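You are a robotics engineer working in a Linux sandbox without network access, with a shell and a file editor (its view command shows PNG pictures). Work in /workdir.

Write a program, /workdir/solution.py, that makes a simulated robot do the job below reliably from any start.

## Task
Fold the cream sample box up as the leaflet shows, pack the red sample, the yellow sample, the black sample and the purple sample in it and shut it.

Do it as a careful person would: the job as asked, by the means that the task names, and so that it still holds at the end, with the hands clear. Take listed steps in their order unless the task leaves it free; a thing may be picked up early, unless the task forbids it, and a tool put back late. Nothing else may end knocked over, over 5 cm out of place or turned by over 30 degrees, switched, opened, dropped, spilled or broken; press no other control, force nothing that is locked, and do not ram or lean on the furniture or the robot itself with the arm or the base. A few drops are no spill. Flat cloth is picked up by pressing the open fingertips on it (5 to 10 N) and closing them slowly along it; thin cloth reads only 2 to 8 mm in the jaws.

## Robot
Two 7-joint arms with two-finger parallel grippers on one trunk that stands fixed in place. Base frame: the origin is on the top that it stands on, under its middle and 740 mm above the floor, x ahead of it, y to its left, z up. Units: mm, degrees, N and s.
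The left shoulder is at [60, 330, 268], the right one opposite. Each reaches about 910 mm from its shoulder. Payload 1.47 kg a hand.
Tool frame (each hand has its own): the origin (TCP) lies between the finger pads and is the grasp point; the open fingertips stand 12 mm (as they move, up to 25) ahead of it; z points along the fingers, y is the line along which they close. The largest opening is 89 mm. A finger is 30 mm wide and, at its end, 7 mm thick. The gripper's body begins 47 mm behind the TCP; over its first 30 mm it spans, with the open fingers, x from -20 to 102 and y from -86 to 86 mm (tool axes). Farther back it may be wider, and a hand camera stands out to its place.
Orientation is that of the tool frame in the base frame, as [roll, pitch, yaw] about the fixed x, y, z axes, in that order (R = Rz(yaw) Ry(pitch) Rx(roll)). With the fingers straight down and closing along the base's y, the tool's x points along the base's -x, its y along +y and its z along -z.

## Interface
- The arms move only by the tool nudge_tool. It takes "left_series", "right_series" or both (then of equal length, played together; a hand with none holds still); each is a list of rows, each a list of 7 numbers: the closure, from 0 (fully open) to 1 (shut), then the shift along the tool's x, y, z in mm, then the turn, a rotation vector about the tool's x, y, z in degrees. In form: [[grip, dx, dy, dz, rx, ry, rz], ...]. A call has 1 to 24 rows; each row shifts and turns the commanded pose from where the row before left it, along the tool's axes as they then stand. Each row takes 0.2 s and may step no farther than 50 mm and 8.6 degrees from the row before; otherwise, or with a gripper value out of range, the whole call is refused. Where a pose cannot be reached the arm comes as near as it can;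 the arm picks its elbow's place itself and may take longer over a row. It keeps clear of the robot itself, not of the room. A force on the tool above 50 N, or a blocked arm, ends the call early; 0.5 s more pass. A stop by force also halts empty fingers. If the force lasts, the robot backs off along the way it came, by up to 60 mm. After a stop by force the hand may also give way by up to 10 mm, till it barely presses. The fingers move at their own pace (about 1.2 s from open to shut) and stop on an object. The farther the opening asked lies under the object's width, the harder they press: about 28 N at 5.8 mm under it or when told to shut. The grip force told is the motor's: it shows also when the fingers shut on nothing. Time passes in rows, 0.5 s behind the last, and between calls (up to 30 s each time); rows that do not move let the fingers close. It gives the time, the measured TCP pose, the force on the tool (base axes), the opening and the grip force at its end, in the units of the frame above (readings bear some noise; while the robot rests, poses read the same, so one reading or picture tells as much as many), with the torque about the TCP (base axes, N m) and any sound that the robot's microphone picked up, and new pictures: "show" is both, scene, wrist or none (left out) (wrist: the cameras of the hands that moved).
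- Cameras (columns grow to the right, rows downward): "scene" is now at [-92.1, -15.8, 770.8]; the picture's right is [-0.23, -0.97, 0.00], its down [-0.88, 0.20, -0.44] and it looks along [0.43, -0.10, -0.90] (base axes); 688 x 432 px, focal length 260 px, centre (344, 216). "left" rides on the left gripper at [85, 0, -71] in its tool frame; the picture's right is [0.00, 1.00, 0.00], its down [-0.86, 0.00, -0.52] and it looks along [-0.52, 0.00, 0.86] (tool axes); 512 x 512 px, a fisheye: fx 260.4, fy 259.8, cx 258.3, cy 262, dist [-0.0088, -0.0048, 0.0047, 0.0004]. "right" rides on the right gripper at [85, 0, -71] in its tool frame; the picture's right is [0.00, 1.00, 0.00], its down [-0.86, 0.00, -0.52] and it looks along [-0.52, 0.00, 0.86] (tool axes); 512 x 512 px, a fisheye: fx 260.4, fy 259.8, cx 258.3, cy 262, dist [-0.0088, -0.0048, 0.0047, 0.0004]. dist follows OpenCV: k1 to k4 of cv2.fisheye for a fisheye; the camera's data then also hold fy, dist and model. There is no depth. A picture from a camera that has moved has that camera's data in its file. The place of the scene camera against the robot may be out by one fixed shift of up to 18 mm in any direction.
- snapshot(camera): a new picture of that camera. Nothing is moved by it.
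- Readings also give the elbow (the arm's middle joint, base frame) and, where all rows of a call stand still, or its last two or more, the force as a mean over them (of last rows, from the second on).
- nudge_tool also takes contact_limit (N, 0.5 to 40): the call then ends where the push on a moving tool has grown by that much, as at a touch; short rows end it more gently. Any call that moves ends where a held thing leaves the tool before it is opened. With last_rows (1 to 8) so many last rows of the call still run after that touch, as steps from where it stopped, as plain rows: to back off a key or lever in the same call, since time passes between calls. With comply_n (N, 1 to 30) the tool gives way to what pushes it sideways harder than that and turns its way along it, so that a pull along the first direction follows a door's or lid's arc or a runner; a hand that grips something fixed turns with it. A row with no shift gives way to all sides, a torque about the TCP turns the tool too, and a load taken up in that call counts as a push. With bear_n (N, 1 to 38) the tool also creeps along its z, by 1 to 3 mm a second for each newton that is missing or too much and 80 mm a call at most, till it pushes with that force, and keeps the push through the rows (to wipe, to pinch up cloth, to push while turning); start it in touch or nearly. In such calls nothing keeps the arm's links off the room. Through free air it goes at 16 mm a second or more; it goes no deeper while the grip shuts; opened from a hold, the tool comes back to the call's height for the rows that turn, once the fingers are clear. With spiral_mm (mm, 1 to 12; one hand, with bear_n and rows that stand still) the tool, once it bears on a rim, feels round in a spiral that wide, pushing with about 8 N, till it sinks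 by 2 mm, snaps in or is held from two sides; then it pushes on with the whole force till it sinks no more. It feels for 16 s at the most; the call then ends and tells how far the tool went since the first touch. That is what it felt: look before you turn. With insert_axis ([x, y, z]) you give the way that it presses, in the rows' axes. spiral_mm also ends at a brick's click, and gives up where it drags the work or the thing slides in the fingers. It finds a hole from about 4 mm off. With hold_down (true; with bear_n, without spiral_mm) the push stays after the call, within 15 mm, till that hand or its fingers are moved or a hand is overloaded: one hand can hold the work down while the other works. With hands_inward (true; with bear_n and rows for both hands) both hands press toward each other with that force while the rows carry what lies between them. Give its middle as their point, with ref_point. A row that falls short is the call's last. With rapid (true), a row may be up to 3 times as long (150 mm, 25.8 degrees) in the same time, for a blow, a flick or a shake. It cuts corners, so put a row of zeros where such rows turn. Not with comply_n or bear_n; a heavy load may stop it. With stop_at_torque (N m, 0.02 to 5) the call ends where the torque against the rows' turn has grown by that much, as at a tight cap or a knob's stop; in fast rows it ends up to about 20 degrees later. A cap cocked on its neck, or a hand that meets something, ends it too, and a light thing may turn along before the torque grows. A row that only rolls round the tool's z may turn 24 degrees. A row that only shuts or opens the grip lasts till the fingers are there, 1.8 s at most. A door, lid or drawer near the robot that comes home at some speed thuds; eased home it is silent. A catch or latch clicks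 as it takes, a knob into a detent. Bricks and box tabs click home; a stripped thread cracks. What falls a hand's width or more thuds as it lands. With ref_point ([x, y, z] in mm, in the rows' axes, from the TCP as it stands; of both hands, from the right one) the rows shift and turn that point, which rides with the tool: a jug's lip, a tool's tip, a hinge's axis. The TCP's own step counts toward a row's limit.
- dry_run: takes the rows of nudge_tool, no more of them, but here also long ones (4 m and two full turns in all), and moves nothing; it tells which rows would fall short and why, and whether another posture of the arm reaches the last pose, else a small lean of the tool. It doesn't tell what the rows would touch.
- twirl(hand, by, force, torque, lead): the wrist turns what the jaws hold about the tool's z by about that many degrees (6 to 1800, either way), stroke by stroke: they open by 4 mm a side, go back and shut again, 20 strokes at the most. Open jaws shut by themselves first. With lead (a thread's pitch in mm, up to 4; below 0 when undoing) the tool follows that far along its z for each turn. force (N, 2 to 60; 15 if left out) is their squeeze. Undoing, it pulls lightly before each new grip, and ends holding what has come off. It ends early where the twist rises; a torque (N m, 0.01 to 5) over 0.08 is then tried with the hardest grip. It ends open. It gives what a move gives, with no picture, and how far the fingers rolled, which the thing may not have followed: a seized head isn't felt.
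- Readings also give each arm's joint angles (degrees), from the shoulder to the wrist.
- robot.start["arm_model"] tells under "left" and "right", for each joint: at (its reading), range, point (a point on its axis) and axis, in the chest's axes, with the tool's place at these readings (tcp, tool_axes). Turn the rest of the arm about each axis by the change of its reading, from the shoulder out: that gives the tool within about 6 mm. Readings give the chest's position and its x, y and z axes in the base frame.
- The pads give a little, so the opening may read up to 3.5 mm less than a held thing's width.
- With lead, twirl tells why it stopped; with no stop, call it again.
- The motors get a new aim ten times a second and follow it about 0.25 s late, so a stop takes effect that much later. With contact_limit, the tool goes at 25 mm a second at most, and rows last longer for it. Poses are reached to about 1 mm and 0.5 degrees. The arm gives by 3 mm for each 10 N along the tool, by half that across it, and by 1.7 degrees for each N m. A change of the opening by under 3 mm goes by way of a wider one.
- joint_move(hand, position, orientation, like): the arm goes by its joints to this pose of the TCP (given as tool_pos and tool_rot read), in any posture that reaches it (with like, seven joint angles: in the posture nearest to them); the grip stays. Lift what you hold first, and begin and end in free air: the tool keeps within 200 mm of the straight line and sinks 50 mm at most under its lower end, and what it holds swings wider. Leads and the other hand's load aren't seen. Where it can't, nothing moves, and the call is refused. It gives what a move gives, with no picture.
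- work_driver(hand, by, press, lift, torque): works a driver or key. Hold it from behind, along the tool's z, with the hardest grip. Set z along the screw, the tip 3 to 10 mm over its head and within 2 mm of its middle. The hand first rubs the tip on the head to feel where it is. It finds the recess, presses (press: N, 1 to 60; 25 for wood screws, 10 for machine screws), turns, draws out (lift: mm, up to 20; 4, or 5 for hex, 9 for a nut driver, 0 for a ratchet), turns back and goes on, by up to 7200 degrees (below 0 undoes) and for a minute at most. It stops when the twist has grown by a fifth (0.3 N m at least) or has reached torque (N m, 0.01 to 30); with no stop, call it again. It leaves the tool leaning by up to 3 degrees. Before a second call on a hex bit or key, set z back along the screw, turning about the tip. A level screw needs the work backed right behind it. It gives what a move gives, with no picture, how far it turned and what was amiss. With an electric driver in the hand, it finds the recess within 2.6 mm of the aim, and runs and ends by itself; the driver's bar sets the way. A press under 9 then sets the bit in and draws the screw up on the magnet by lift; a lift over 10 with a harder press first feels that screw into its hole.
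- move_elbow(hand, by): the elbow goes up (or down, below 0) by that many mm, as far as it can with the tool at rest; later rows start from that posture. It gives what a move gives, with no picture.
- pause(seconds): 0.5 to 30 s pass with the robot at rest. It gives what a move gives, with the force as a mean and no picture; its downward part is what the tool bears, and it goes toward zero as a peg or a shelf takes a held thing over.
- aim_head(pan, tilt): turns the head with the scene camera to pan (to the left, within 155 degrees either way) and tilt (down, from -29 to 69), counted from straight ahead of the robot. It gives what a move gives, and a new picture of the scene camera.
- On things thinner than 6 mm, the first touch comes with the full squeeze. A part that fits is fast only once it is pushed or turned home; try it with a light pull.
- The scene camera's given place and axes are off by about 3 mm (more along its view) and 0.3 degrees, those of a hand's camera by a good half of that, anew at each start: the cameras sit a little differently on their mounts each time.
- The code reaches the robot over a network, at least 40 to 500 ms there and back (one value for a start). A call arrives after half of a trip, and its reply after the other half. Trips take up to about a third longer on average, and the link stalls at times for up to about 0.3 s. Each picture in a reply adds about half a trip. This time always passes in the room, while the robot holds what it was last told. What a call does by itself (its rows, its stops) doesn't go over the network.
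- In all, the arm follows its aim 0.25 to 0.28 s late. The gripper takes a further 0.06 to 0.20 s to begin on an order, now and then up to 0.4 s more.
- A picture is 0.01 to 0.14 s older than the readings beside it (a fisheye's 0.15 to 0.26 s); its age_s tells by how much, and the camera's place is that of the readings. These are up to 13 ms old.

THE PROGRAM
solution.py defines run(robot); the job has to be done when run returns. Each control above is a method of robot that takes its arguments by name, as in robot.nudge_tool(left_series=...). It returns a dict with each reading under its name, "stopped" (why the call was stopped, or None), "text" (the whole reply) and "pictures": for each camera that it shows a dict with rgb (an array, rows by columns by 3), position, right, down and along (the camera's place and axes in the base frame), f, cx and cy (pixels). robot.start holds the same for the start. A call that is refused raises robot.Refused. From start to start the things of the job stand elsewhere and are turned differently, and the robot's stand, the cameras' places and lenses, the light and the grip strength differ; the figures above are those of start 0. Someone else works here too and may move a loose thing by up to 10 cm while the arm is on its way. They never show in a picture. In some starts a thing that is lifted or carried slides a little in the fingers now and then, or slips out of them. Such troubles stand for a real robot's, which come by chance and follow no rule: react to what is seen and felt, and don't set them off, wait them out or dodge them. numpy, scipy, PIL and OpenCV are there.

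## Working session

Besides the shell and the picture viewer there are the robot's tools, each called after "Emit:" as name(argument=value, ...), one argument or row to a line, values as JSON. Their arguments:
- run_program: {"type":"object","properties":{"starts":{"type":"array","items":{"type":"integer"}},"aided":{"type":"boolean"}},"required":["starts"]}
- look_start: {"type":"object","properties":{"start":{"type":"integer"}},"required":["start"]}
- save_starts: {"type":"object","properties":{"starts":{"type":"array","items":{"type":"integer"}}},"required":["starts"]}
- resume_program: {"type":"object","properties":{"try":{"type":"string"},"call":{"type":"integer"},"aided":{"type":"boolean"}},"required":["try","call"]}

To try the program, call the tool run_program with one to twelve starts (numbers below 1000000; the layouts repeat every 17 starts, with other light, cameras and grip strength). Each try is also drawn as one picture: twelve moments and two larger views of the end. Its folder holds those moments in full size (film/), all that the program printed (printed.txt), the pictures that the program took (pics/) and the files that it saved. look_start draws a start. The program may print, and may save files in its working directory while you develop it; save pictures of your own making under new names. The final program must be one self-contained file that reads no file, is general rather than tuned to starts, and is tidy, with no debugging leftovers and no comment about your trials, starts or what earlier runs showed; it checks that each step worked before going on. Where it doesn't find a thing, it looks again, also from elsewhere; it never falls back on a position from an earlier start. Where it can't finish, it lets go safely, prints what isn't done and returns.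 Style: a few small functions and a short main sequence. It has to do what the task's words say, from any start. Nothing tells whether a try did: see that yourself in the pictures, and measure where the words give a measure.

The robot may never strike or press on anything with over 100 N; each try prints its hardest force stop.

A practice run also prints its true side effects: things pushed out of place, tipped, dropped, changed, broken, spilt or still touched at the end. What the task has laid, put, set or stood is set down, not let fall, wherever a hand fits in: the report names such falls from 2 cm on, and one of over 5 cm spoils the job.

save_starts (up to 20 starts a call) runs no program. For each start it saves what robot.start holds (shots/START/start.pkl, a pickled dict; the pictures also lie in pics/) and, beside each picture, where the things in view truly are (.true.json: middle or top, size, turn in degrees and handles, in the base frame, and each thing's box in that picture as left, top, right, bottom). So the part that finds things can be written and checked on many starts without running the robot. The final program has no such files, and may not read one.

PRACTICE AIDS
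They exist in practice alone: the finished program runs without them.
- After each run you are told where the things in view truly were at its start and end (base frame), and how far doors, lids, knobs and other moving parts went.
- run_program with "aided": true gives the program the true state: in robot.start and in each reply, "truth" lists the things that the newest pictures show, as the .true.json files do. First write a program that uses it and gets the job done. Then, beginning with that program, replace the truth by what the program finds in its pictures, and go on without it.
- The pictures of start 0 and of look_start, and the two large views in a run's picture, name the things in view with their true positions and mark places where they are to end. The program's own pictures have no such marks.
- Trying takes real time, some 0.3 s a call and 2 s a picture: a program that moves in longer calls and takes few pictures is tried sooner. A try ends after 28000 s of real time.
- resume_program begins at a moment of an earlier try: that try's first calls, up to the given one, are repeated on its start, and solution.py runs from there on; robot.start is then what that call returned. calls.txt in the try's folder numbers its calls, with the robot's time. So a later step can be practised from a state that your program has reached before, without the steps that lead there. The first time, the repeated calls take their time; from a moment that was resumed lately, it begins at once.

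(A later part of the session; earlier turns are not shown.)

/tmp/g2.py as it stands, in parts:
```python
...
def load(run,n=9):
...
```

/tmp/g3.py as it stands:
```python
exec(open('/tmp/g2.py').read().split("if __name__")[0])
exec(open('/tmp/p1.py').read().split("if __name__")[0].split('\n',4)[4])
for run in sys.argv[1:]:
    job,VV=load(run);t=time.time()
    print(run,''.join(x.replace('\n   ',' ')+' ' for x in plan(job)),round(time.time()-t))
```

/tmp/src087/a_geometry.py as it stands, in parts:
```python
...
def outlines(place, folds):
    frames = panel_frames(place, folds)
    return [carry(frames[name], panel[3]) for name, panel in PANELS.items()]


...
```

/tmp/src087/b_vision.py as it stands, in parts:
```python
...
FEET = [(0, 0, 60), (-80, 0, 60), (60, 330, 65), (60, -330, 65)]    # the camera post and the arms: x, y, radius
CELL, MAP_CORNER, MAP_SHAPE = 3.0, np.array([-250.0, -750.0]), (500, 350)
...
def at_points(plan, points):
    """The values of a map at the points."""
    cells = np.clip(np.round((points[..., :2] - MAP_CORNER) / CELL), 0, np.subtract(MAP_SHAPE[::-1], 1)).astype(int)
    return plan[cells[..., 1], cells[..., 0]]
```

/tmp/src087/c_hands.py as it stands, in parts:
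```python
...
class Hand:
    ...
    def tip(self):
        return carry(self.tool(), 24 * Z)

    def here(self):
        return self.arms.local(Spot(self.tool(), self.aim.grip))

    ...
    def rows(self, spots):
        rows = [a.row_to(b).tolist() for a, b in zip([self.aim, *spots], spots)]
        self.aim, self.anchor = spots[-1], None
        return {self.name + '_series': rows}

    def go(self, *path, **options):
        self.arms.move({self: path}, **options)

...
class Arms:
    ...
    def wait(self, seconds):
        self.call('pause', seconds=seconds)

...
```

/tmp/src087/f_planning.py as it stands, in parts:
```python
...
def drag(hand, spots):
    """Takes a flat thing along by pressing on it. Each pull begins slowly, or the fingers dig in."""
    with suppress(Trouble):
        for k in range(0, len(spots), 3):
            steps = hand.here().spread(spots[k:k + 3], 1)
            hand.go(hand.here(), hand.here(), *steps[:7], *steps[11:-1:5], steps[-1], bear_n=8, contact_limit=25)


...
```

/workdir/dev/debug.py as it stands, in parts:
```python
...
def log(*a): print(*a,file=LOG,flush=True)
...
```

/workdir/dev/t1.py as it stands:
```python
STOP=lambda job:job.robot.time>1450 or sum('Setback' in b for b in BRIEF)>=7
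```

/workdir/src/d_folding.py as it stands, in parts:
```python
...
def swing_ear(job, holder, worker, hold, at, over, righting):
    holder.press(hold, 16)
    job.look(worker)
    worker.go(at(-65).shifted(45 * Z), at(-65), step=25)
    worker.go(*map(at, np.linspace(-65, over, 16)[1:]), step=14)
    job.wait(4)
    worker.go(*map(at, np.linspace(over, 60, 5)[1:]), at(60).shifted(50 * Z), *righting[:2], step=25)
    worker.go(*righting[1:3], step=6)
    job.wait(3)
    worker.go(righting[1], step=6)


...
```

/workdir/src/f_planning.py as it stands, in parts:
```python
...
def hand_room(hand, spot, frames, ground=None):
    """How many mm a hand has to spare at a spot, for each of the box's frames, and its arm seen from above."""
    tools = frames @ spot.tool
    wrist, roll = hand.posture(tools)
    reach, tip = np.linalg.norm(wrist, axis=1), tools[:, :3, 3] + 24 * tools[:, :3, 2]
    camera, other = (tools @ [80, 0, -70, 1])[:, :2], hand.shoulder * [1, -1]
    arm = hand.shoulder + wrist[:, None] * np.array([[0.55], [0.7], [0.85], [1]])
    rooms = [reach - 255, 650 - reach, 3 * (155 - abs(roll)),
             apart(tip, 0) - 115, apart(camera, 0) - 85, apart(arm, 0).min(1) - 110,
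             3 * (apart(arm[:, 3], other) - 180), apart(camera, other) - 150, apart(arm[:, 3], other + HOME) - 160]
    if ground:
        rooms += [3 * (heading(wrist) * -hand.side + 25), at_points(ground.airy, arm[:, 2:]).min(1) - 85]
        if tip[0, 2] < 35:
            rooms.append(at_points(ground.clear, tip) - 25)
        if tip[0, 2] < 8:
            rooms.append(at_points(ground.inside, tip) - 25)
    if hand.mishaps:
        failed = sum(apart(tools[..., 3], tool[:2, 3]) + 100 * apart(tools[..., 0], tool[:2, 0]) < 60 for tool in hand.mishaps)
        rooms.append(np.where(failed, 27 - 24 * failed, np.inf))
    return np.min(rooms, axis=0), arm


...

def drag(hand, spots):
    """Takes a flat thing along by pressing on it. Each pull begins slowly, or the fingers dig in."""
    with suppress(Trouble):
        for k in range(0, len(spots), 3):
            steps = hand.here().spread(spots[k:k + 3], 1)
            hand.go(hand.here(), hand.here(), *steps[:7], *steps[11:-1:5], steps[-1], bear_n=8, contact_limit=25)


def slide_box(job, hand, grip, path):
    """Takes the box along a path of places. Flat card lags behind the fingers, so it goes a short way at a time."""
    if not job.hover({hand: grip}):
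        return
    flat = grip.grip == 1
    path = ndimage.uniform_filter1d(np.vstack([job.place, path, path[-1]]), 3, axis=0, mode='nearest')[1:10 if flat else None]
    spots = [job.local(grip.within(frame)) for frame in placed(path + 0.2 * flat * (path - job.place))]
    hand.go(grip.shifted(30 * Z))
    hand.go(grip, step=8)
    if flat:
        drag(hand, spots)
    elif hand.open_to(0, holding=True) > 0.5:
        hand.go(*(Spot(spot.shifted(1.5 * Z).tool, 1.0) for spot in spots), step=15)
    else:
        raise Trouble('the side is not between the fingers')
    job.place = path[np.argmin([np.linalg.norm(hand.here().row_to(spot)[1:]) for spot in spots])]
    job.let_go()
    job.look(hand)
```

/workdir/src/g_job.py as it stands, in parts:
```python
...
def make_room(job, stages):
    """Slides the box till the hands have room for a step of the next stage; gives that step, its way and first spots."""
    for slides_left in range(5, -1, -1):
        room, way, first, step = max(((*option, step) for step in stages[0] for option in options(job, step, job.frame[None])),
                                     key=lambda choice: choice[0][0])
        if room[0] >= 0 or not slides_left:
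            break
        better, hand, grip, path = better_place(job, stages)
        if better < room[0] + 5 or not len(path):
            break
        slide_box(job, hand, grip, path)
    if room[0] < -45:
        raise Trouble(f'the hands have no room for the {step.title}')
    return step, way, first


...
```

```bash
cd /workdir; python3 -c "
import pickle;s=pickle.load(open('shots/0/start.pkl','rb'));import numpy as np
m=s['arm_model']['right']
for k,v in m.items():print(k,np.round(np.array(v,float),2).tolist())
"; cat > /tmp/q6.py <<'E'
import re,glob,sys,numpy as np
for f in sorted(sum([glob.glob(f'/workdir/runs/{p}/log.txt') for p in sys.argv[1:]],[])):
    step='';rows={}
    for l in open(f):
        if 'BEGIN' in l: step=l[12:].split('[')[0].strip()
        if 'SLIDE' in l: step='slide'
        m=re.match(r'\s+([lr]) tip.* q\[(.*)\]',l)
        if m:
            q=np.array(m[2].split(),float);rows.setdefault((step,m[1]),[]).append(q)
    out=[]
    for (s,h),q in rows.items():
        q=np.array(q)
        if abs(q[:,2]).max()>85 or abs(q[:,5]).min()<16: out.append(f'{s} {h}: q1 {q[:,0].min():.0f}..{q[:,0].max():.0f} q3 {q[:,2].min():.0f}..{q[:,2].max():.0f} q6 {q[:,5].min():.0f}')
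    print(f.split('/')[3],'; '.join(out))
E
python3 /tmp/q6.py '08[5-7]_*'
```

```text
at [24.85, 5.69, 13.43, 92.38, -1.33, 82.08, -141.6]
range [[-175.0, 175.0], [-116.0, 118.0], [-175.0, 175.0], [-3.0, 181.0], [-175.0, 175.0], [-95.0, 178.0], [-175.0, 175.0]]
point [[60.0, -330.0, 0.0], [60.0, -330.0, 0.0], [86.4, -317.8, 291.6], [127.4, -285.4, 286.5], [402.7, -69.5, 316.1], [402.7, -69.5, 316.1], [462.3, -22.3, 219.1]]
axis [[0.0, 0.0, 1.0], [-0.42, 0.91, 0.0], [0.09, 0.04, 1.0], [-0.62, 0.79, 0.02], [0.78, 0.62, -0.14], [-0.62, 0.78, 0.0], [0.0, 0.0, -1.0]]
slides [0.0, 0.0, 0.0, 0.0, 0.0, 0.0, 0.0]
tcp [462.3, -22.3, 69.3]
tool_axes [[-1.0, 0.0, -0.0], [0.0, 1.0, 0.0], [0.0, 0.0, -1.0]]
085_start0 
085_start1 
085_start10 
085_start11 
085_start2 
085_start5 
085_start6 
085_start7 
085_start8 
085_start9 
086_start17 right front ear l29 l: q1 4..37 q3 34..69 q6 8; left back ear l24 r: q1 25..28 q3 28..30 q6 8; right back ear r20 r: q1 7..19 q3 20..27 q6 13; right back ear r20 l: q1 15..16 q3 35..38 q6 15; right lid wing r17 l: q1 19..34 q3 36..44 q6 14; lid flap l9 r: q1 26..33 q3 29..38 q6 3; lid l25 l: q1 -14..18 q3 5..59 q6 11
086_start2 right side l-2 r: q1 22..45 q3 32..47 q6 5; left side r30 l: q1 20..21 q3 31..37 q6 11; right front ear l33 r: q1 30..31 q3 29..32 q6 9; left front ear r12 r: q1 11..21 q3 26..32 q6 15; left front ear r12 l: q1 27..31 q3 28..32 q6 12; front wall l17 r: q1 26..40 q3 14..17 q6 13; front wall r12 l: q1 26..37 q3 18..19 q6 13; front wall r14 r: q1 16..150 q3 -93..30 q6 41
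086_start20 left back ear l22 r: q1 7..9 q3 30..35 q6 14; lid flap l9 r: q1 20..21 q3 30..35 q6 5
086_start21 right side l32 r: q1 25..29 q3 26..28 q6 8; left side r40 l: q1 16..16 q3 32..37 q6 10; right front ear l23 l: q1 8..19 q3 18..26 q6 15; right front ear l23 r: q1 21..22 q3 32..35 q6 13; left front ear r18 l: q1 26..29 q3 27..30 q6 10; front wall r20 l: q1 9..88 q3 -61..59 q6 7; left back ear r42 l: q1 -34..8 q3 28..66 q6 8; right back ear l14 l: q1 -34..29 q3 31..74 q6 10; left lid wing l30 r: q1 6..15 q3 22..34 q6 12; yellow sample l54 yellow sample l: q1 -20..9 q3 27..57 q6 10; lid r22 r: q1 -21..18 q3 0..68 q6 11
086_start22 right side r43 l: q1 9..11 q3 30..35 q6 8; right front ear r32 l: q1 2..5 q3 32..36 q6 11; front wall l28 r: q1 19..28 q3 18..26 q6 14; left back ear l99 r: q1 7..11 q3 34..40 q6 11; purple sample l57 purple sample l: q1 7..55 q3 9..27 q6 11
086_start23 left side r7 l: q1 17..31 q3 31..42 q6 3; left front ear r55 l: q1 19..21 q3 30..34 q6 8; right front ear l28 l: q1 3..15 q3 24..30 q6 13; front wall r37 l: q1 3..95 q3 -59..62 q6 9; left back ear r11 l: q1 10..11 q3 31..34 q6 11; right back ear l20 r: q1 -14..14 q3 30..56 q6 6; left lid wing l30 r: q1 19..24 q3 14..20 q6 12; lid r22 r: q1 -21..16 q3 -2..66 q6 14
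086_start24 left side l43 r: q1 12..19 q3 26..35 q6 13; right front ear r42 r: q1 13..18 q3 33..39 q6 11; left front ear l21 r: q1 9..16 q3 26..34 q6 15; front wall l29 r: q1 18..28 q3 21..34 q6 6; front wall l29 l: q1 8..33 q3 28..46 q6 14; left back ear l92 r: q1 2..13 q3 34..49 q6 12; right back ear r75 r: q1 -1..15 q3 26..34 q6 15
086_start25 left front ear r76 l: q1 48..52 q3 10..15 q6 15; front wall r9 l: q1 -38..53 q3 27..118 q6 -12; front wall r8 l: q1 -37..34 q3 21..117 q6 -13; right lid wing l21 r: q1 12..42 q3 35..60 q6 9; right lid wing l24 r: q1 6..42 q3 35..64 q6 9
086_start27 lid r23 l: q1 -46..30 q3 5..114 q6 -8
086_start29 right side l14 r: q1 26..27 q3 29..32 q6 5; left side r25 l: q1 15..17 q3 31..33 q6 14; left front ear r55 l: q1 16..18 q3 32..36 q6 14; left front ear r55 r: q1 5..16 q3 23..29 q6 15; right front ear l49 r: q1 26..29 q3 25..27 q6 9; front wall l31 r: q1 14..18 q3 24..28 q6 14; front wall l34 r: q1 14..25 q3 20..26 q6 15; right lid wing r20 l: q1 4..8 q3 32..38 q6 15; back wall l23 r: q1 28..33 q3 24..26 q6 14
086_start30 right side l1 r: q1 26..27 q3 32..39 q6 10; left side r27 l: q1 22..26 q3 32..38 q6 7; left front ear r71 l: q1 20..28 q3 37..42 q6 6; right front ear l19 l: q1 20..30 q3 24..27 q6 11; left back ear l16 r: q1 25..29 q3 28..30 q6 8; right back ear r11 r: q1 6..19 q3 20..29 q6 14; right back ear r11 l: q1 21..22 q3 31..33 q6 15; right lid wing r26 l: q1 15..36 q3 34..48 q6 13; lid flap l9 r: q1 22..33 q3 32..44 q6 3; lid r22 l: q1 -30..47 q3 6..99 q6 -10
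086_start32 left side r11 l: q1 33..34 q3 29..34 q6 5; right side l24 r: q1 14..16 q3 31..33 q6 15; left front ear r54 l: q1 21..23 q3 31..35 q6 9; right front ear l52 l: q1 6..17 q3 25..30 q6 14; right front ear l52 r: q1 18..19 q3 30..33 q6 15; front wall r23 l: q1 5..101 q3 -66..64 q6 7; left back ear l30 l: q1 -5..38 q3 37..75 q6 14; right lid wing r20 l: q1 -25..24 q3 22..63 q6 8; lid flap l9 r: q1 25..31 q3 20..28 q6 13; black sample l136 black sample l: q1 -8..20 q3 8..26 q6 7
087_start19 right side l8 r: q1 18..29 q3 38..46 q6 7; left side r23 l: q1 26..27 q3 28..33 q6 10; left front ear r17 l: q1 32..36 q3 27..31 q6 9; right front ear l11 l: q1 11..22 q3 23..30 q6 14; right front ear l11 r: q1 28..28 q3 30..34 q6 12; front wall r12 l: q1 30..38 q3 14..17 q6 15; left back ear l28 r: q1 26..46 q3 33..50 q6 4; lid flap r5 l: q1 24..32 q3 30..40 q6 3; left lid wing r5 l: q1 36..55 q3 29..46 q6 10; back wall r3 l: q1 38..45 q3 25..27 q6 9; purple sample l60 purple sample l: q1 -89..26 q3 14..113 q6 13; lid r-0 r: q1 -7..66 q3 6..45 q6 6
087_start20 left back ear l24 r: q1 8..9 q3 30..35 q6 14; lid flap l4 r: q1 24..27 q3 28..31 q6 5; lid r23 l: q1 -48..28 q3 6..120 q6 -4
087_start24 right side r1 l: q1 19..22 q3 28..34 q6 14; left side l43 r: q1 -6..2 q3 39..56 q6 12; right front ear r29 r: q1 -72..27 q3 37..124 q6 9; right front ear r27 r: q1 14..26 q3 22..30 q6 9; left front ear l19 r: q1 -3..6 q3 29..40 q6 11; front wall l28 r: q1 11..33 q3 18..31 q6 -1; front wall l28 l: q1 -16..15 q3 36..53 q6 13; left back ear l54 r: q1 -4..6 q3 35..50 q6 10; right back ear r48 r: q1 2..15 q3 20..27 q6 13; purple sample l41 purple sample l: q1 28..56 q3 7..24 q6 13
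087_start25 left side r12 l: q1 -42..26 q3 52..119 q6 20; right side l20 r: q1 13..14 q3 28..32 q6 14; left front ear r69 l: q1 25..26 q3 30..32 q6 10; right front ear l26 r: q1 14..15 q3 30..35 q6 15; right back ear l26 l: q1 13..39 q3 34..48 q6 9; lid flap l9 r: q1 8..26 q3 36..50 q6 6; back wall l23 r: q1 29..32 q3 26..29 q6 12; purple sample r3 purple sample r: q1 -1..77 q3 -2..54 q6 7
087_start28 left side r43 l: q1 15..18 q3 36..41 q6 8; left front ear l55 r: q1 -8..20 q3 37..58 q6 11; right front ear r12 r: q1 11..40 q3 37..63 q6 15; front wall l5 l: q1 -2..17 q3 24..55 q6 15; front wall l5 r: q1 -4..27 q3 20..84 q6 7; right back ear l33 r: q1 6..11 q3 22..23 q6 8; right lid wing l17 r: q1 19..42 q3 31..52 q6 4; yellow sample r27 yellow sample r: q1 22..53 q3 2..25 q6 9; lid r20 l: q1 -45..32 q3 6..116 q6 -8
087_start31 left front ear l54 r: q1 -13..20 q3 37..60 q6 12; left back ear l52 r: q1 23..27 q3 31..36 q6 6; right back ear r19 r: q1 9..20 q3 27..32 q6 11; right lid wing r23 l: q1 12..35 q3 36..52 q6 13; lid flap l9 r: q1 26..35 q3 30..39 q6 4; red sample r29 red sample r: q1 20..57 q3 5..30 q6 8; lid l27 l: q1 -24..16 q3 -1..70 q6 7
087_start32 left side r11 l: q1 34..35 q3 29..34 q6 5; right side l23 r: q1 16..17 q3 30..32 q6 15; left front ear r52 l: q1 21..23 q3 31..35 q6 8; right front ear l50 l: q1 5..16 q3 25..30 q6 14; right front ear l50 r: q1 18..18 q3 30..34 q6 15; front wall r3 l: q1 5..98 q3 -61..63 q6 9; left back ear l26 l: q1 -1..38 q3 37..70 q6 15; right lid wing r23 l: q1 -24..21 q3 24..61 q6 8; lid flap l9 r: q1 27..33 q3 18..26 q6 13; lid l22 r: q1 -24..44 q3 6..91 q6 -4
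087_start33 left side r35 l: q1 6..17 q3 34..49 q6 10; left front ear r98 l: q1 18..22 q3 31..37 q6 10; right back ear r13 r: q1 5..18 q3 20..28 q6 14; right back ear r13 l: q1 21..22 q3 31..33 q6 15; left back ear l15 r: q1 20..22 q3 30..37 q6 10; right lid wing r20 l: q1 17..34 q3 35..46 q6 13; lid flap l9 r: q1 25..33 q3 30..39 q6 3; lid l28 l: q1 -15..18 q3 4..60 q6 11
087_start34 left front ear r63 l: q1 -59..1 q3 68..134 q6 15; right front ear l30 l: q1 11..30 q3 28..53 q6 8; left back ear l18 r: q1 25..29 q3 28..30 q6 8; right back ear r14 r: q1 5..18 q3 20..28 q6 14; right back ear r14 l: q1 22..23 q3 29..31 q6 15; right lid wing r26 l: q1 16..36 q3 34..47 q6 13; lid flap l9 r: q1 21..33 q3 32..43 q6 3; lid r23 l: q1 -30..48 q3 6..99 q6 -11
087_start35 right side l9 r: q1 5..9 q3 25..28 q6 15; left side r32 l: q1 46..48 q3 9..10 q6 15; left front ear r90 l: q1 47..49 q3 10..12 q6 14; left back ear l33 r: q1 9..9 q3 33..40 q6 12; lid flap l9 r: q1 2..24 q3 36..53 q6 9; lid l24 l: q1 -16..20 q3 5..64 q6 6
087_start39 right side r-13 l: q1 25..31 q3 25..28 q6 10; left front ear l30 l: q1 7..14 q3 24..30 q6 15; front wall r18 r: q1 -60..24 q3 4..105 q6 22; left back ear r26 l: q1 -25..-17 q3 40..50 q6 10; lid r22 l: q1 -43..28 q3 4..101 q6 -4
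087_start47 left side r33 l: q1 0..8 q3 39..48 q6 14; right side l5 r: q1 12..13 q3 31..35 q6 12; left front ear r71 l: q1 16..18 q3 33..35 q6 12; right front ear l49 r: q1 22..23 q3 25..29 q6 12; left back ear l30 r: q1 25..27 q3 28..31 q6 8; right back ear r20 r: q1 6..19 q3 21..28 q6 13; right lid wing r17 l: q1 20..34 q3 34..42 q6 13; lid flap l9 r: q1 21..32 q3 30..41 q6 3; lid l20 l: q1 -5..32 q3 4..50 q6 12
```

```bash
cd /workdir; cat > /tmp/q3.py <<'E'
import re,glob,sys,numpy as np
for f in sorted(sum([glob.glob(f'/workdir/runs/{p}/log.txt') for p in sys.argv[1:]],[])):
    step='';prev={};call=''
    for l in open(f):
        if 'BEGIN' in l: step=l[12:].split('[')[0].strip()
        if 'SLIDE' in l: step='slide'
        if l.startswith('#'): call=l.split()[0]+' '+l.split()[1][:5]
        m=re.match(r'\s+([lr]) tip.* q\[(.*)\]',l)
        if m:
            q=np.array(m[2].split(),int);p=prev.get(m[1]);prev[m[1]]=q
            if p is not None and (abs(q[2])>85 and abs(p[2])<=85): print(f.split('/')[3][:3],f.split('/')[3][9:],step,call,m[1],*p,'->',*q)
E
python3 /tmp/q3.py '08[6-7]_*'; grep -h leant runs/086_start24/log.txt | head -3; cat runs/087_start24/printed.txt | tail -3; ls runs/087_start24 | head -30 | tr '\n' ' '
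```

```text
086 2 front wall r14 #401 nudge r 121 -48 -71 164 -67 41 115 -> 146 -38 -88 153 -61 43 116
086 25 front wall r9 #163 nudge l 30 -31 52 163 28 20 104 -> -26 -15 108 166 13 -9 120
086 25 front wall r8 #198 nudge l 34 -37 47 162 28 27 103 -> -25 -15 107 166 11 -9 121
086 27 lid r23 #476 nudge l 30 -32 39 149 7 33 -150 -> -44 -22 113 156 -18 -8 -121
086 30 lid r22 #522 nudge l 47 -38 24 156 -2 36 -143 -> -28 -23 98 163 -29 -10 -110
087 19 purple sample l60 purple sample #567 nudge l -56 2 33 152 -51 13 75 -> -78 38 107 143 -40 39 -9
087 19 purple sample l60 purple sample #573 nudge l -22 55 78 141 -52 46 -68 -> -32 54 95 140 -41 58 -70
087 20 lid r23 #441 nudge l 28 -28 43 145 3 34 -143 -> -46 -24 118 153 -13 -4 -121
087 24 right front ear r29 #163 nudge r -9 11 56 151 -40 15 129 -> -72 22 121 159 -45 28 132
087 25 left side r12 #54 nudge l 14 13 56 150 -54 20 171 -> -42 27 119 148 -45 45 162
087 28 lid r20 #454 nudge l 32 -32 40 149 8 33 -151 -> -43 -23 114 156 -16 -8 -122
087 32 lid l22 #455 nudge r 44 -41 26 156 -6 42 -130 -> -21 -24 89 165 -31 -4 -97
087 34 left front ear r63 #116 nudge l -3 -16 72 142 22 34 90 -> -57 -19 131 144 36 16 81
087 34 lid r23 #470 nudge l 47 -38 24 156 -2 36 -143 -> -27 -23 97 164 -27 -11 -112
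087 39 front wall r18 #233 nudge r -21 25 60 136 -38 37 154 -> -60 18 105 131 -21 55 143
087 39 lid r22 #494 nudge l 28 -36 32 152 -2 39 -134 -> -40 -23 100 160 -26 -4 -103
    | the left forearm leant on something, up to 18 N
    | the left forearm leant on something, up to 6 N
    | the left forearm leant on something, up to 16 N
t=859.5 real=1108 Rfe=90 Rs=91 Rw=92 f=84 fw=89 iw=96 l=95 wt=83
brief.txt calls.txt film film.png log.txt pics printed.txt solution.py state110.pkl state149.pkl state165.pkl state169.pkl state189.pkl state209.pkl state21.pkl state258.pkl state280.pkl state299.pkl state341.pkl state370.pkl state413.pkl state434.pkl state453.pkl state471.pkl state489.pkl state507.pkl state56.pkl views.pkl 
```

Emit:
look_start(
  start=24,
)

```text
time: 0.0
left_tool_pos: [456.4, 78.7, 241.0]
left_tool_rot: [-180.0, 0.0, -180.0]
left_force: [0.2, 0.9, -0.6]
left_moment: [0.04, -0.03, 0.03]
left_finger_gap: 88.6
left_finger_force: 0.0
left_joint angles: [28.2, -0.5, 4.2, 115.4, 0.0, 65.1, -147.6]
left_elbow: [100.9, 302.2, 560.8]
right_tool_pos: [433.4, -312.4, 261.8]
right_tool_rot: [180.0, 0.0, -180.0]
right_force: [0.2, 0.1, -0.2]
right_moment: [0.0, -0.03, 0.01]
right_finger_gap: 88.6
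right_finger_force: 0.1
right_joint angles: [-50.0, -29.1, 44.4, 130.3, 20.9, 72.6, 164.1]
right_elbow: [18.6, -221.7, 541.0]
chest position: [-0.1, -0.2, 268.0]
chest axes: [[1.0, 0.0, 0.0], [0.0, 1.0, 0.0], [0.0, 0.0, 1.0]]
head pan, tilt: [-11.2, 68.3]
pictures: runs/088_start24/pics/000_scene.png, runs/088_start24/pics/000_right.png, runs/088_start24/pics/000_left.png
```

```bash
cd /workdir; cat > /tmp/e1.py <<'E'
import sys;sys.path.insert(0,'dev');from ed import *
sub(D,'''    worker.go(*righting[1:3], step=6)
    job.wait(3)
    worker.go(righting[1], step=6)
''','''    worker.go(righting[2], step=6)
    worker.go(righting[0], step=6)
''')
cut(F,'def drag(','def slide_box','''def drag(hand, spots):
    """Takes a flat thing along by pressing on it; slowly, or the fingers dig in."""
    for k in range(0, len(spots), 2):
        with suppress(Trouble):
            hand.go(hand.here(), hand.here(), *spots[k:k + 2], step=2.2, bear_n=8, contact_limit=25)


''')
sub(F,'''        if tip[0, 2] < 35:
            rooms.append(at_points(ground.clear, tip) - 25)
''','''        pads = tip[:, None] + (1 - spot.grip) * np.array([[45], [-45]]) * tools[:, None, :3, 1]
        if tip[0, 2] < 35:
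            rooms.append(at_points(ground.clear, pads).min(1) - 23)
''')
sub(G,'range(5, -1, -1)','range(10, -1, -1)')
E
python3 /tmp/e1.py; cp dev/t1.py dev/t1_full.py; echo "STOP=lambda job:len(job.done)>=1 or sum('Setback' in b for b in BRIEF)>=3
_mr=make_room
def make_room(job,stages):
    r=_mr(job,stages);raise Enough" > dev/t1.py; dev/mk; python3 /tmp/g3.py 084_start9
```

```text
69850 solution.py
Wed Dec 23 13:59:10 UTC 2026
084_start9  MOVE r 4 -> [104. -96.  51.]: the hands have no room for the right side  MOVE l 6 -> [  44. -111.   -9.]: ls:r-12   MOVE l 15 -> [ 239. -201.  111.]: lfe:r29   MOVE l 8 -> [ 209. -111.   41.]:  MOVE l 9 -> [ 329. -141.   81.]: rfe:l-10   MOVE l 18 -> [ 194. -111.  221.]: fw:r-22   MOVE l 6 -> [ 254. -141.  171.]: lbe:r24   MOVE l 7 -> [ 254. -156.  101.]: rbe:l-1   MOVE l 6 -> [ 239. -171.   41.]: rlw:l-14   MOVE l 8 -> [ 119. -186.   -9.]: lf:l-7   MOVE l 7 -> [ 194. -231.   21.]: llw:r-21   MOVE l 9 -> [134. -96.  -9.]: bw:l-31  rs:l7 red sample ys:l49 yellow sample  MOVE l 3 -> [ 164. -111.  -29.]: bs:l31 black sample  MOVE l 2 -> [ 194. -141.   -9.]: ps:l22 purple sample  MOVE l 5 -> [ 254. -186.   41.]: l:l-14   24
```

Emit:
run_program(
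  starts=[19,24,39,47],
  aided=true,
)

```text
start 19: the program ran to its end; ended at 84 s after 43 calls; force stops 0; side effects: none; picture: runs/089_start19/film.png
truly, at the start (base frame, mm): cream sample box middle [168.0, 163.0, 2.0], turned 64.0 degrees; red sample middle [2.0, 597.0, 18.0], turned -79.0 degrees; cream sample box inside top [166.0, 163.0, 3.0], turned 64.0 degrees; yellow sample middle [17.0, 522.0, 18.0], turned -79.0 degrees; black sample middle [76.0, 612.0, 18.0], turned -79.0 degrees; purple sample middle [91.0, 537.0, 18.0], turned -79.0 degrees; folded blue work t-shirt middle [62.0, 914.0, 29.0], turned 91.0 degrees; cream sample box inner wall middle [294.0, 101.0, 2.0], turned to -0.0 degrees (shut 90.0, open 0.0); sample board middle [47.0, 567.0, 4.0], turned -79.0 degrees; folded blue work t-shirt middle [45.0, 909.0, 9.0], turned 89.0 degrees; cream sample box wall top middle [271.0, 112.0, 2.0], turned to -0.0 degrees (shut 90.0, open 0.0); cream sample box front wall middle [248.0, 124.0, 2.0], turned to -0.0 degrees (shut 90.0, open 0.0); cream sample box right front ear middle [298.0, 221.0, 2.0], turned to -0.0 degrees (shut 90.0, open 0.0); cream sample box left front ear middle [203.0, 24.0, 2.0], turned to -0.0 degrees (shut 90.0, open 0.0); cream sample box right side middle [215.0, 261.0, 2.0], turned to 0.0 degrees (shut 90.0, open 0.0); cream sample box left side middle [120.0, 64.0, 2.0], turned to 0.0 degrees (shut 90.0, open 0.0)
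truly, at the end (base frame, mm): cream sample box middle [203.0, 27.0, 2.0], turned 61.0 degrees; red sample middle [2.0, 597.0, 18.0], turned -79.0 degrees; cream sample box inside top [202.0, 28.0, 3.0], turned 61.0 degrees; yellow sample middle [17.0, 522.0, 18.0], turned -79.0 degrees; black sample middle [76.0, 612.0, 18.0], turned -79.0 degrees; purple sample middle [91.0, 537.0, 18.0], turned -79.0 degrees; cream sample box front wall middle [281.0, -16.0, 2.0], turned to 0.0 degrees (shut 90.0, open 0.0); cream sample box left side middle [150.0, -68.0, 2.0], turned to 0.1 degrees (shut 90.0, open 0.0); cream sample box back wall middle [125.0, 71.0, 2.0], turned to 0.0 degrees (shut 90.0, open 0.0); cream sample box wall top middle [304.0, -29.0, 2.0], turned to -0.0 degrees (shut 90.0, open 0.0); cream sample box left front ear middle [231.0, -112.0, 2.0], turned to 0.0 degrees (shut 90.0, open 0.0); cream sample box right side middle [256.0, 123.0, 2.0], turned to 0.2 degrees (shut 90.0, open 0.0); cream sample box left back ear middle [73.0, -25.0, 2.0], turned to 0.1 degrees (shut 90.0, open 0.0); cream sample box inner wall middle [326.0, -41.0, 2.0], turned to -0.0 degrees (shut 90.0, open 0.0); cream sample box right front ear middle [337.0, 78.0, 2.0], turned to 0.0 degrees (shut 90.0, open 0.0); cream sample box right back ear middle [179.0, 166.0, 2.0], turned to 0.2 degrees (shut 90.0, open 0.0)
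truly, parts that move: cream sample box inner wall turns from 90 (shut) to 0 (open) degrees: -0 at the start, -0 to -0 on the way, -0 at the end; cream sample box wall top turns from 90 (shut) to 0 (open) degrees: -0 at the start, -0 to -0 on the way, -0 at the end; cream sample box front wall turns from 90 (shut) to 0 (open) degrees: -0 at the start, -0 to -0 on the way, 0 at the end; cream sample box right front ear turns from 90 (shut) to 0 (open) degrees: -0 at the start, -0 to -0 on the way, 0 at the end; cream sample box left front ear turns from 90 (shut) to 0 (open) degrees: -0 at the start, -0 to -0 on the way, 0 at the end; cream sample box right side turns from 90 (shut) to 0 (open) degrees: 0 at the start, 0 to 0.2 on the way, 0.2 at the end; cream sample box left side turns from 90 (shut) to 0 (open) degrees: 0 at the start, 0 to 0.1 on the way, 0.1 at the end; cream sample box back wall turns from 90 (shut) to 0 (open) degrees: -0 at the start, -0 to -0 on the way, 0 at the end
t=84.2 real=96

start 24: the program ran to its end; ended at 76 s after 35 calls; force stops 0; side effects: none; picture: runs/089_start24/film.png
truly, at the start (base frame, mm): cream sample box middle [163.0, 130.0, 2.0], turned -98.0 degrees; red sample middle [189.0, -238.0, 18.0], turned -11.0 degrees; cream sample box inside top [165.0, 130.0, 3.0], turned -98.0 degrees; yellow sample middle [264.0, -252.0, 18.0], turned -11.0 degrees; black sample middle [203.0, -163.0, 18.0], turned -11.0 degrees; purple sample middle [278.0, -177.0, 18.0], turned -11.0 degrees; cream sample box lid flap middle [413.0, 94.0, 2.0], turned to 0.0 degrees (shut 90.0, open 0.0); cream sample box lid middle [335.0, 106.0, 2.0], turned to -0.0 degrees (shut 90.0, open 0.0); cream sample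 box right lid wing middle [324.0, 8.0, 2.0], turned to 0.0 degrees (shut 90.0, open 0.0); cream sample box left lid wing middle [351.0, 203.0, 2.0], turned to 0.0 degrees (shut 90.0, open 0.0); cream sample box back wall middle [252.0, 118.0, 2.0], turned to -0.0 degrees (shut 90.0, open 0.0); cream sample box right back ear middle [236.0, 10.0, 2.0], turned to 0.0 degrees (shut 90.0, open 0.0); cream sample box left back ear middle [266.0, 225.0, 2.0], turned to 0.0 degrees (shut 90.0, open 0.0); sample board middle [234.0, -207.0, 4.0], turned -11.0 degrees; blue work t-shirt middle [592.0, -533.0, 48.0], its own corners (two of the hem, then the upper outer ends) [[498.0, -541.0, 8.0], [602.0, -513.0, 6.0], [512.0, -662.0, 16.0], [523.0, -473.0, 5.0]], the middle of its top edge [703.0, -565.0, 8.0], 12% lying open; white laundry tub middle [600.0, -555.0, 45.0], turned -90.0 degrees
truly, at the end (base frame, mm): cream sample box middle [295.0, 26.0, 2.0], turned -92.0 degrees; red sample middle [189.0, -238.0, 18.0], turned -11.0 degrees; cream sample box inside top [296.0, 26.0, 3.0], turned -92.0 degrees; yellow sample middle [264.0, -252.0, 18.0], turned -11.0 degrees; black sample middle [203.0, -163.0, 18.0], turned -11.0 degrees; purple sample middle [278.0, -177.0, 18.0], turned -11.0 degrees; cream sample box back wall middle [384.0, 22.0, 2.0], turned to 0.0 degrees (shut 90.0, open 0.0); cream sample box right side middle [290.0, -83.0, 2.0], turned to 0.1 degrees (shut 90.0, open 0.0); cream sample box right back ear middle [379.0, -87.0, 2.0], turned to 0.1 degrees (shut 90.0, open 0.0); cream sample box front wall middle [205.0, 29.0, 2.0], turned to 0.0 degrees (shut 90.0, open 0.0); cream sample box left side middle [299.0, 135.0, 2.0], turned to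 0.2 degrees (shut 90.0, open 0.0); cream sample box lid middle [468.0, 18.0, 2.0], turned to -0.0 degrees (shut 90.0, open 0.0); cream sample box left back ear middle [388.0, 131.0, 2.0], turned to 0.2 degrees (shut 90.0, open 0.0); cream sample box right front ear middle [198.0, -80.0, 2.0], turned to -0.0 degrees (shut 90.0, open 0.0); cream sample box wall top middle [180.0, 30.0, 2.0], turned to 0.0 degrees (shut 90.0, open 0.0); cream sample box right lid wing middle [466.0, -80.0, 2.0], turned to 0.0 degrees (shut 90.0, open 0.0)
truly, parts that move: cream sample box lid flap turns from 90 (shut) to 0 (open) degrees: 0 at the start, 0 to 0 on the way, 0 at the end; cream sample box lid turns from 90 (shut) to 0 (open) degrees: -0 at the start, -0 to -0 on the way, -0 at the end; cream sample box right lid wing turns from 90 (shut) to 0 (open) degrees: 0 at the start, 0 to 0 on the way, 0 at the end; cream sample box left lid wing turns from 90 (shut) to 0 (open) degrees: 0 at the start, 0 to 0 on the way, 0 at the end; cream sample box back wall turns from 90 (shut) to 0 (open) degrees: -0 at the start, -0 to 0.1 on the way, 0 at the end; cream sample box right back ear turns from 90 (shut) to 0 (open) degrees: 0 at the start, 0 to 0.1 on the way, 0.1 at the end; cream sample box left back ear turns from 90 (shut) to 0 (open) degrees: 0 at the start, 0 to 0.2 on the way, 0.2 at the end; cream sample box left side turns from 90 (shut) to 0 (open) degrees: 0 at the start, 0 to 0.2 on the way, 0.2 at the end
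t=75.6 real=89

start 39: the program ran to its end; ended at 74 s after 33 calls; force stops 0; side effects: none; picture: runs/089_start39/film.png
truly, at the start (base frame, mm): cream sample box middle [167.0, 125.0, 2.0], turned -76.0 degrees; red sample middle [239.0, -159.0, 18.0], turned 165.0 degrees; cream sample box inside top [168.0, 125.0, 3.0], turned -76.0 degrees; yellow sample middle [166.0, -140.0, 18.0], turned 165.0 degrees; black sample middle [220.0, -233.0, 18.0], turned 165.0 degrees; purple sample middle [146.0, -213.0, 18.0], turned 165.0 degrees; folded blue work t-shirt middle [189.0, -564.0, 29.0], turned -89.0 degrees; cream sample box right lid wing middle [361.0, 71.0, 2.0], turned to 0.0 degrees (shut 90.0, open 0.0); folded blue work t-shirt middle [206.0, -559.0, 9.0], turned -91.0 degrees; cream sample box lid flap middle [412.0, 186.0, 2.0], turned to 0.0 degrees (shut 90.0, open 0.0); cream sample box lid middle [335.0, 167.0, 2.0], turned to -0.0 degrees (shut 90.0, open 0.0); blue work t-shirt middle [592.0, -533.0, 48.0], its own corners (two of the hem, then the upper outer ends) [[498.0, -541.0, 8.0], [602.0, -513.0, 6.0], [512.0, -662.0, 16.0], [523.0, -473.0, 5.0]], the middle of its top edge [703.0, -565.0, 8.0], 12% lying open; cream sample box right back ear middle [279.0, 40.0, 2.0], turned to 0.0 degrees (shut 90.0, open 0.0); sample board middle [193.0, -186.0, 4.0], turned 165.0 degrees; white laundry tub middle [600.0, -555.0, 45.0], turned -90.0 degrees; cream sample box back wall middle [253.0, 146.0, 2.0], turned to -0.0 degrees (shut 90.0, open 0.0)
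truly, at the end (base frame, mm): cream sample box middle [298.0, 61.0, 2.0], turned -71.0 degrees; red sample middle [239.0, -159.0, 18.0], turned 165.0 degrees; cream sample box inside top [299.0, 62.0, 3.0], turned -71.0 degrees; yellow sample middle [166.0, -140.0, 18.0], turned 165.0 degrees; black sample middle [220.0, -233.0, 18.0], turned 165.0 degrees; purple sample middle [146.0, -213.0, 18.0], turned 165.0 degrees; cream sample box back wall middle [382.0, 91.0, 2.0], turned to 0.0 degrees (shut 90.0, open 0.0); cream sample box right side middle [334.0, -42.0, 2.0], turned to 0.1 degrees (shut 90.0, open 0.0); cream sample box right back ear middle [417.0, -12.0, 2.0], turned to 0.1 degrees (shut 90.0, open 0.0); cream sample box front wall middle [213.0, 32.0, 2.0], turned to 0.0 degrees (shut 90.0, open 0.0); cream sample box left side middle [262.0, 165.0, 2.0], turned to 0.2 degrees (shut 90.0, open 0.0); cream sample box right front ear middle [247.0, -72.0, 2.0], turned to -0.0 degrees (shut 90.0, open 0.0); cream sample box wall top middle [189.0, 24.0, 2.0], turned to -0.0 degrees (shut 90.0, open 0.0); cream sample box lid middle [461.0, 118.0, 2.0], turned to -0.0 degrees (shut 90.0, open 0.0); cream sample box left back ear middle [346.0, 193.0, 2.0], turned to 0.2 degrees (shut 90.0, open 0.0); cream sample box right lid wing middle [496.0, 26.0, 2.0], turned to 0.0 degrees (shut 90.0, open 0.0)
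truly, parts that move: cream sample box right lid wing turns from 90 (shut) to 0 (open) degrees: 0 at the start, 0 to 0 on the way, 0 at the end; cream sample box lid flap turns from 90 (shut) to 0 (open) degrees: 0 at the start, 0 to 0 on the way, 0 at the end; cream sample box lid turns from 90 (shut) to 0 (open) degrees: -0 at the start, -0 to -0 on the way, -0 at the end; cream sample box right back ear turns from 90 (shut) to 0 (open) degrees: 0 at the start, 0 to 0.1 on the way, 0.1 at the end; cream sample box back wall turns from 90 (shut) to 0 (open) degrees: -0 at the start, -0 to -0 on the way, 0 at the end; cream sample box left lid wing turns from 90 (shut) to 0 (open) degrees: 0 at the start, 0 to 0 on the way, 0 at the end; cream sample box left back ear turns from 90 (shut) to 0 (open) degrees: 0 at the start, 0 to 0.2 on the way, 0.2 at the end; cream sample box right side turns from 90 (shut) to 0 (open) degrees: 0 at the start, 0 to 0.1 on the way, 0.1 at the end
t=74.0 real=89

start 47: the program ran to its end; ended at 71 s after 34 calls; force stops 0; side effects: none; picture: runs/089_start47/film.png
truly, at the start (base frame, mm): cream sample box middle [196.0, 4.0, 2.0], turned 85.0 degrees; red sample middle [314.0, 256.0, 18.0], turned 155.0 degrees; cream sample box inside top [194.0, 4.0, 3.0], turned 85.0 degrees; yellow sample middle [245.0, 289.0, 18.0], turned 155.0 degrees; black sample middle [282.0, 188.0, 18.0], turned 155.0 degrees; purple sample middle [213.0, 220.0, 18.0], turned 155.0 degrees; cream sample box inner wall middle [336.0, -9.0, 2.0], turned to 0.0 degrees (shut 90.0, open 0.0); cream sample box wall top middle [311.0, -7.0, 2.0], turned to -0.0 degrees (shut 90.0, open 0.0); cream sample box right front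 ear middle [297.0, 104.0, 2.0], turned to -0.0 degrees (shut 90.0, open 0.0); cream sample box front wall middle [285.0, -5.0, 2.0], turned to -0.0 degrees (shut 90.0, open 0.0); cream sample box left front ear middle [277.0, -113.0, 2.0], turned to -0.0 degrees (shut 90.0, open 0.0); cream sample box right side middle [206.0, 112.0, 2.0], turned to 0.0 degrees (shut 90.0, open 0.0); sample board middle [263.0, 238.0, 4.0], turned 155.0 degrees; cream sample box left side middle [186.0, -105.0, 2.0], turned to 0.0 degrees (shut 90.0, open 0.0); cream sample box right back ear middle [118.0, 120.0, 2.0], turned to 0.0 degrees (shut 90.0, open 0.0); cream sample box back wall middle [107.0, 12.0, 2.0], turned to -0.0 degrees (shut 90.0, open 0.0)
truly, at the end (base frame, mm): cream sample box middle [302.0, -39.0, 2.0], turned 86.0 degrees; red sample middle [314.0, 256.0, 18.0], turned 155.0 degrees; cream sample box inside top [300.0, -39.0, 3.0], turned 86.0 degrees; yellow sample middle [245.0, 289.0, 18.0], turned 155.0 degrees; black sample middle [282.0, 188.0, 18.0], turned 155.0 degrees; purple sample middle [213.0, 220.0, 18.0], turned 155.0 degrees; cream sample box front wall middle [391.0, -45.0, 2.0], turned to 0.1 degrees (shut 90.0, open 0.0); cream sample box wall top middle [417.0, -47.0, 2.0], turned to -0.0 degrees (shut 90.0, open 0.0); cream sample box inner wall middle [442.0, -49.0, 2.0], turned to -0.0 degrees (shut 90.0, open 0.0); cream sample box left side middle [294.0, -148.0, 2.0], turned to 0.1 degrees (shut 90.0, open 0.0); cream sample box left front ear middle [386.0, -154.0, 2.0], turned to 0.0 degrees (shut 90.0, open 0.0); cream sample box right side middle [309.0, 70.0, 2.0], turned to 0.1 degrees (shut 90.0, open 0.0); cream sample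 box back wall middle [213.0, -32.0, 2.0], turned to -0.0 degrees (shut 90.0, open 0.0); cream sample box right front ear middle [401.0, 64.0, 2.0], turned to 0.1 degrees (shut 90.0, open 0.0); cream sample box left back ear middle [206.0, -141.0, 2.0], turned to 0.1 degrees (shut 90.0, open 0.0); cream sample box right back ear middle [221.0, 76.0, 2.0], turned to 0.1 degrees (shut 90.0, open 0.0)
truly, parts that move: cream sample box inner wall turns from 90 (shut) to 0 (open) degrees: 0 at the start, 0 to 0 on the way, -0 at the end; cream sample box wall top turns from 90 (shut) to 0 (open) degrees: -0 at the start, -0 to -0 on the way, -0 at the end; cream sample box right front ear turns from 90 (shut) to 0 (open) degrees: -0 at the start, -0 to 0.1 on the way, 0.1 at the end; cream sample box front wall turns from 90 (shut) to 0 (open) degrees: -0 at the start, -0 to 0.1 on the way, 0.1 at the end; cream sample box left front ear turns from 90 (shut) to 0 (open) degrees: -0 at the start, -0 to -0 on the way, 0 at the end; cream sample box right side turns from 90 (shut) to 0 (open) degrees: 0 at the start, 0 to 0.1 on the way, 0.1 at the end; cream sample box left side turns from 90 (shut) to 0 (open) degrees: 0 at the start, 0 to 0.1 on the way, 0.1 at the end; cream sample box right back ear turns from 90 (shut) to 0 (open) degrees: 0 at the start, 0 to 0.1 on the way, 0.1 at the end
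t=71.0 real=81
```

```bash
cd /workdir; dev/br 089_start19 089_start24 089_start39 089_start47; grep -c "stopped in row" runs/089_*/log.txt; cat > /tmp/v9.py <<'E'
exec(open('/tmp/g2.py').read().split("if __name__")[0])
job,VV=load('084_start9')
g=job.ground
im=np.zeros((*MAP_SHAPE,3),np.uint8);im[g.inside>0]=(80,120,80);im[(g.clear<0)]=(0,0,200)
def px(p): return np.round((np.array(p)[...,:2]-MAP_CORNER)/CELL).astype(np.int32)
for s in outlines(job.place,{}): cv2.polylines(im,[px(s)],True,(200,230,255),1)
for x,y,r in FEET: cv2.circle(im,tuple(px([x,y]).tolist()),int(r/CELL),(255,100,0),1)
for c,p in job.samples.items(): cv2.circle(im,tuple(px(p).tolist()),7,(0,255,255),1)
im=np.ascontiguousarray(im.transpose(1,0,2)[::-1,::-1])
cv2.imwrite('/tmp/g1.png',cv2.resize(im,None,fx=2,fy=2,interpolation=cv2.INTER_NEAREST))
E
python3 /tmp/v9.py; ls runs/084_start9/pics | head -12
```

```text
== 089_start19
survey [167. 163. 64.] err [0.6 0.4 0. ];slide l [212 13 64] [-11 52 -2];slide l [201 20 62] [1 8 -1];#22 l19 Rs=0/0 Rfe=0/0 Rbe=0/0;t=84.2 real=96 ;
== 089_start24
survey [163. 130. 262.] err [0.4 -0.2 0.1];slide l [373 25 262] [-79 1 6];#21 l27 Ls=0/0 Lfe=0/-1 Lbe=0/0;t=75.6 real=89 ;
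== 089_start39
survey [167. 125. 284.] err [0.3 0.7 0.1];slide l [407 20 284] [-109 41 5];#21 r20 Rs=0/0 Rfe=0/-0 Rbe=0/0;t=74.0 real=89 ;
== 089_start47
survey [196. 3. 85.] err [-0.7 0. -0.5];slide l [316 -42 85] [-15 3 1];#21 r12 Ls=0/0 Lfe=0/0 Lbe=0/0;t=71.0 real=81 ;
runs/089_start19/log.txt:5
runs/089_start24/log.txt:1
runs/089_start39/log.txt:0
runs/089_start47/log.txt:1
000_left.json
000_left.png
000_right.json
000_right.png
000_scene.json
000_scene.png
004_scene.json
004_scene.png
006_left.json
006_left.png
009_left.json
009_left.png
```

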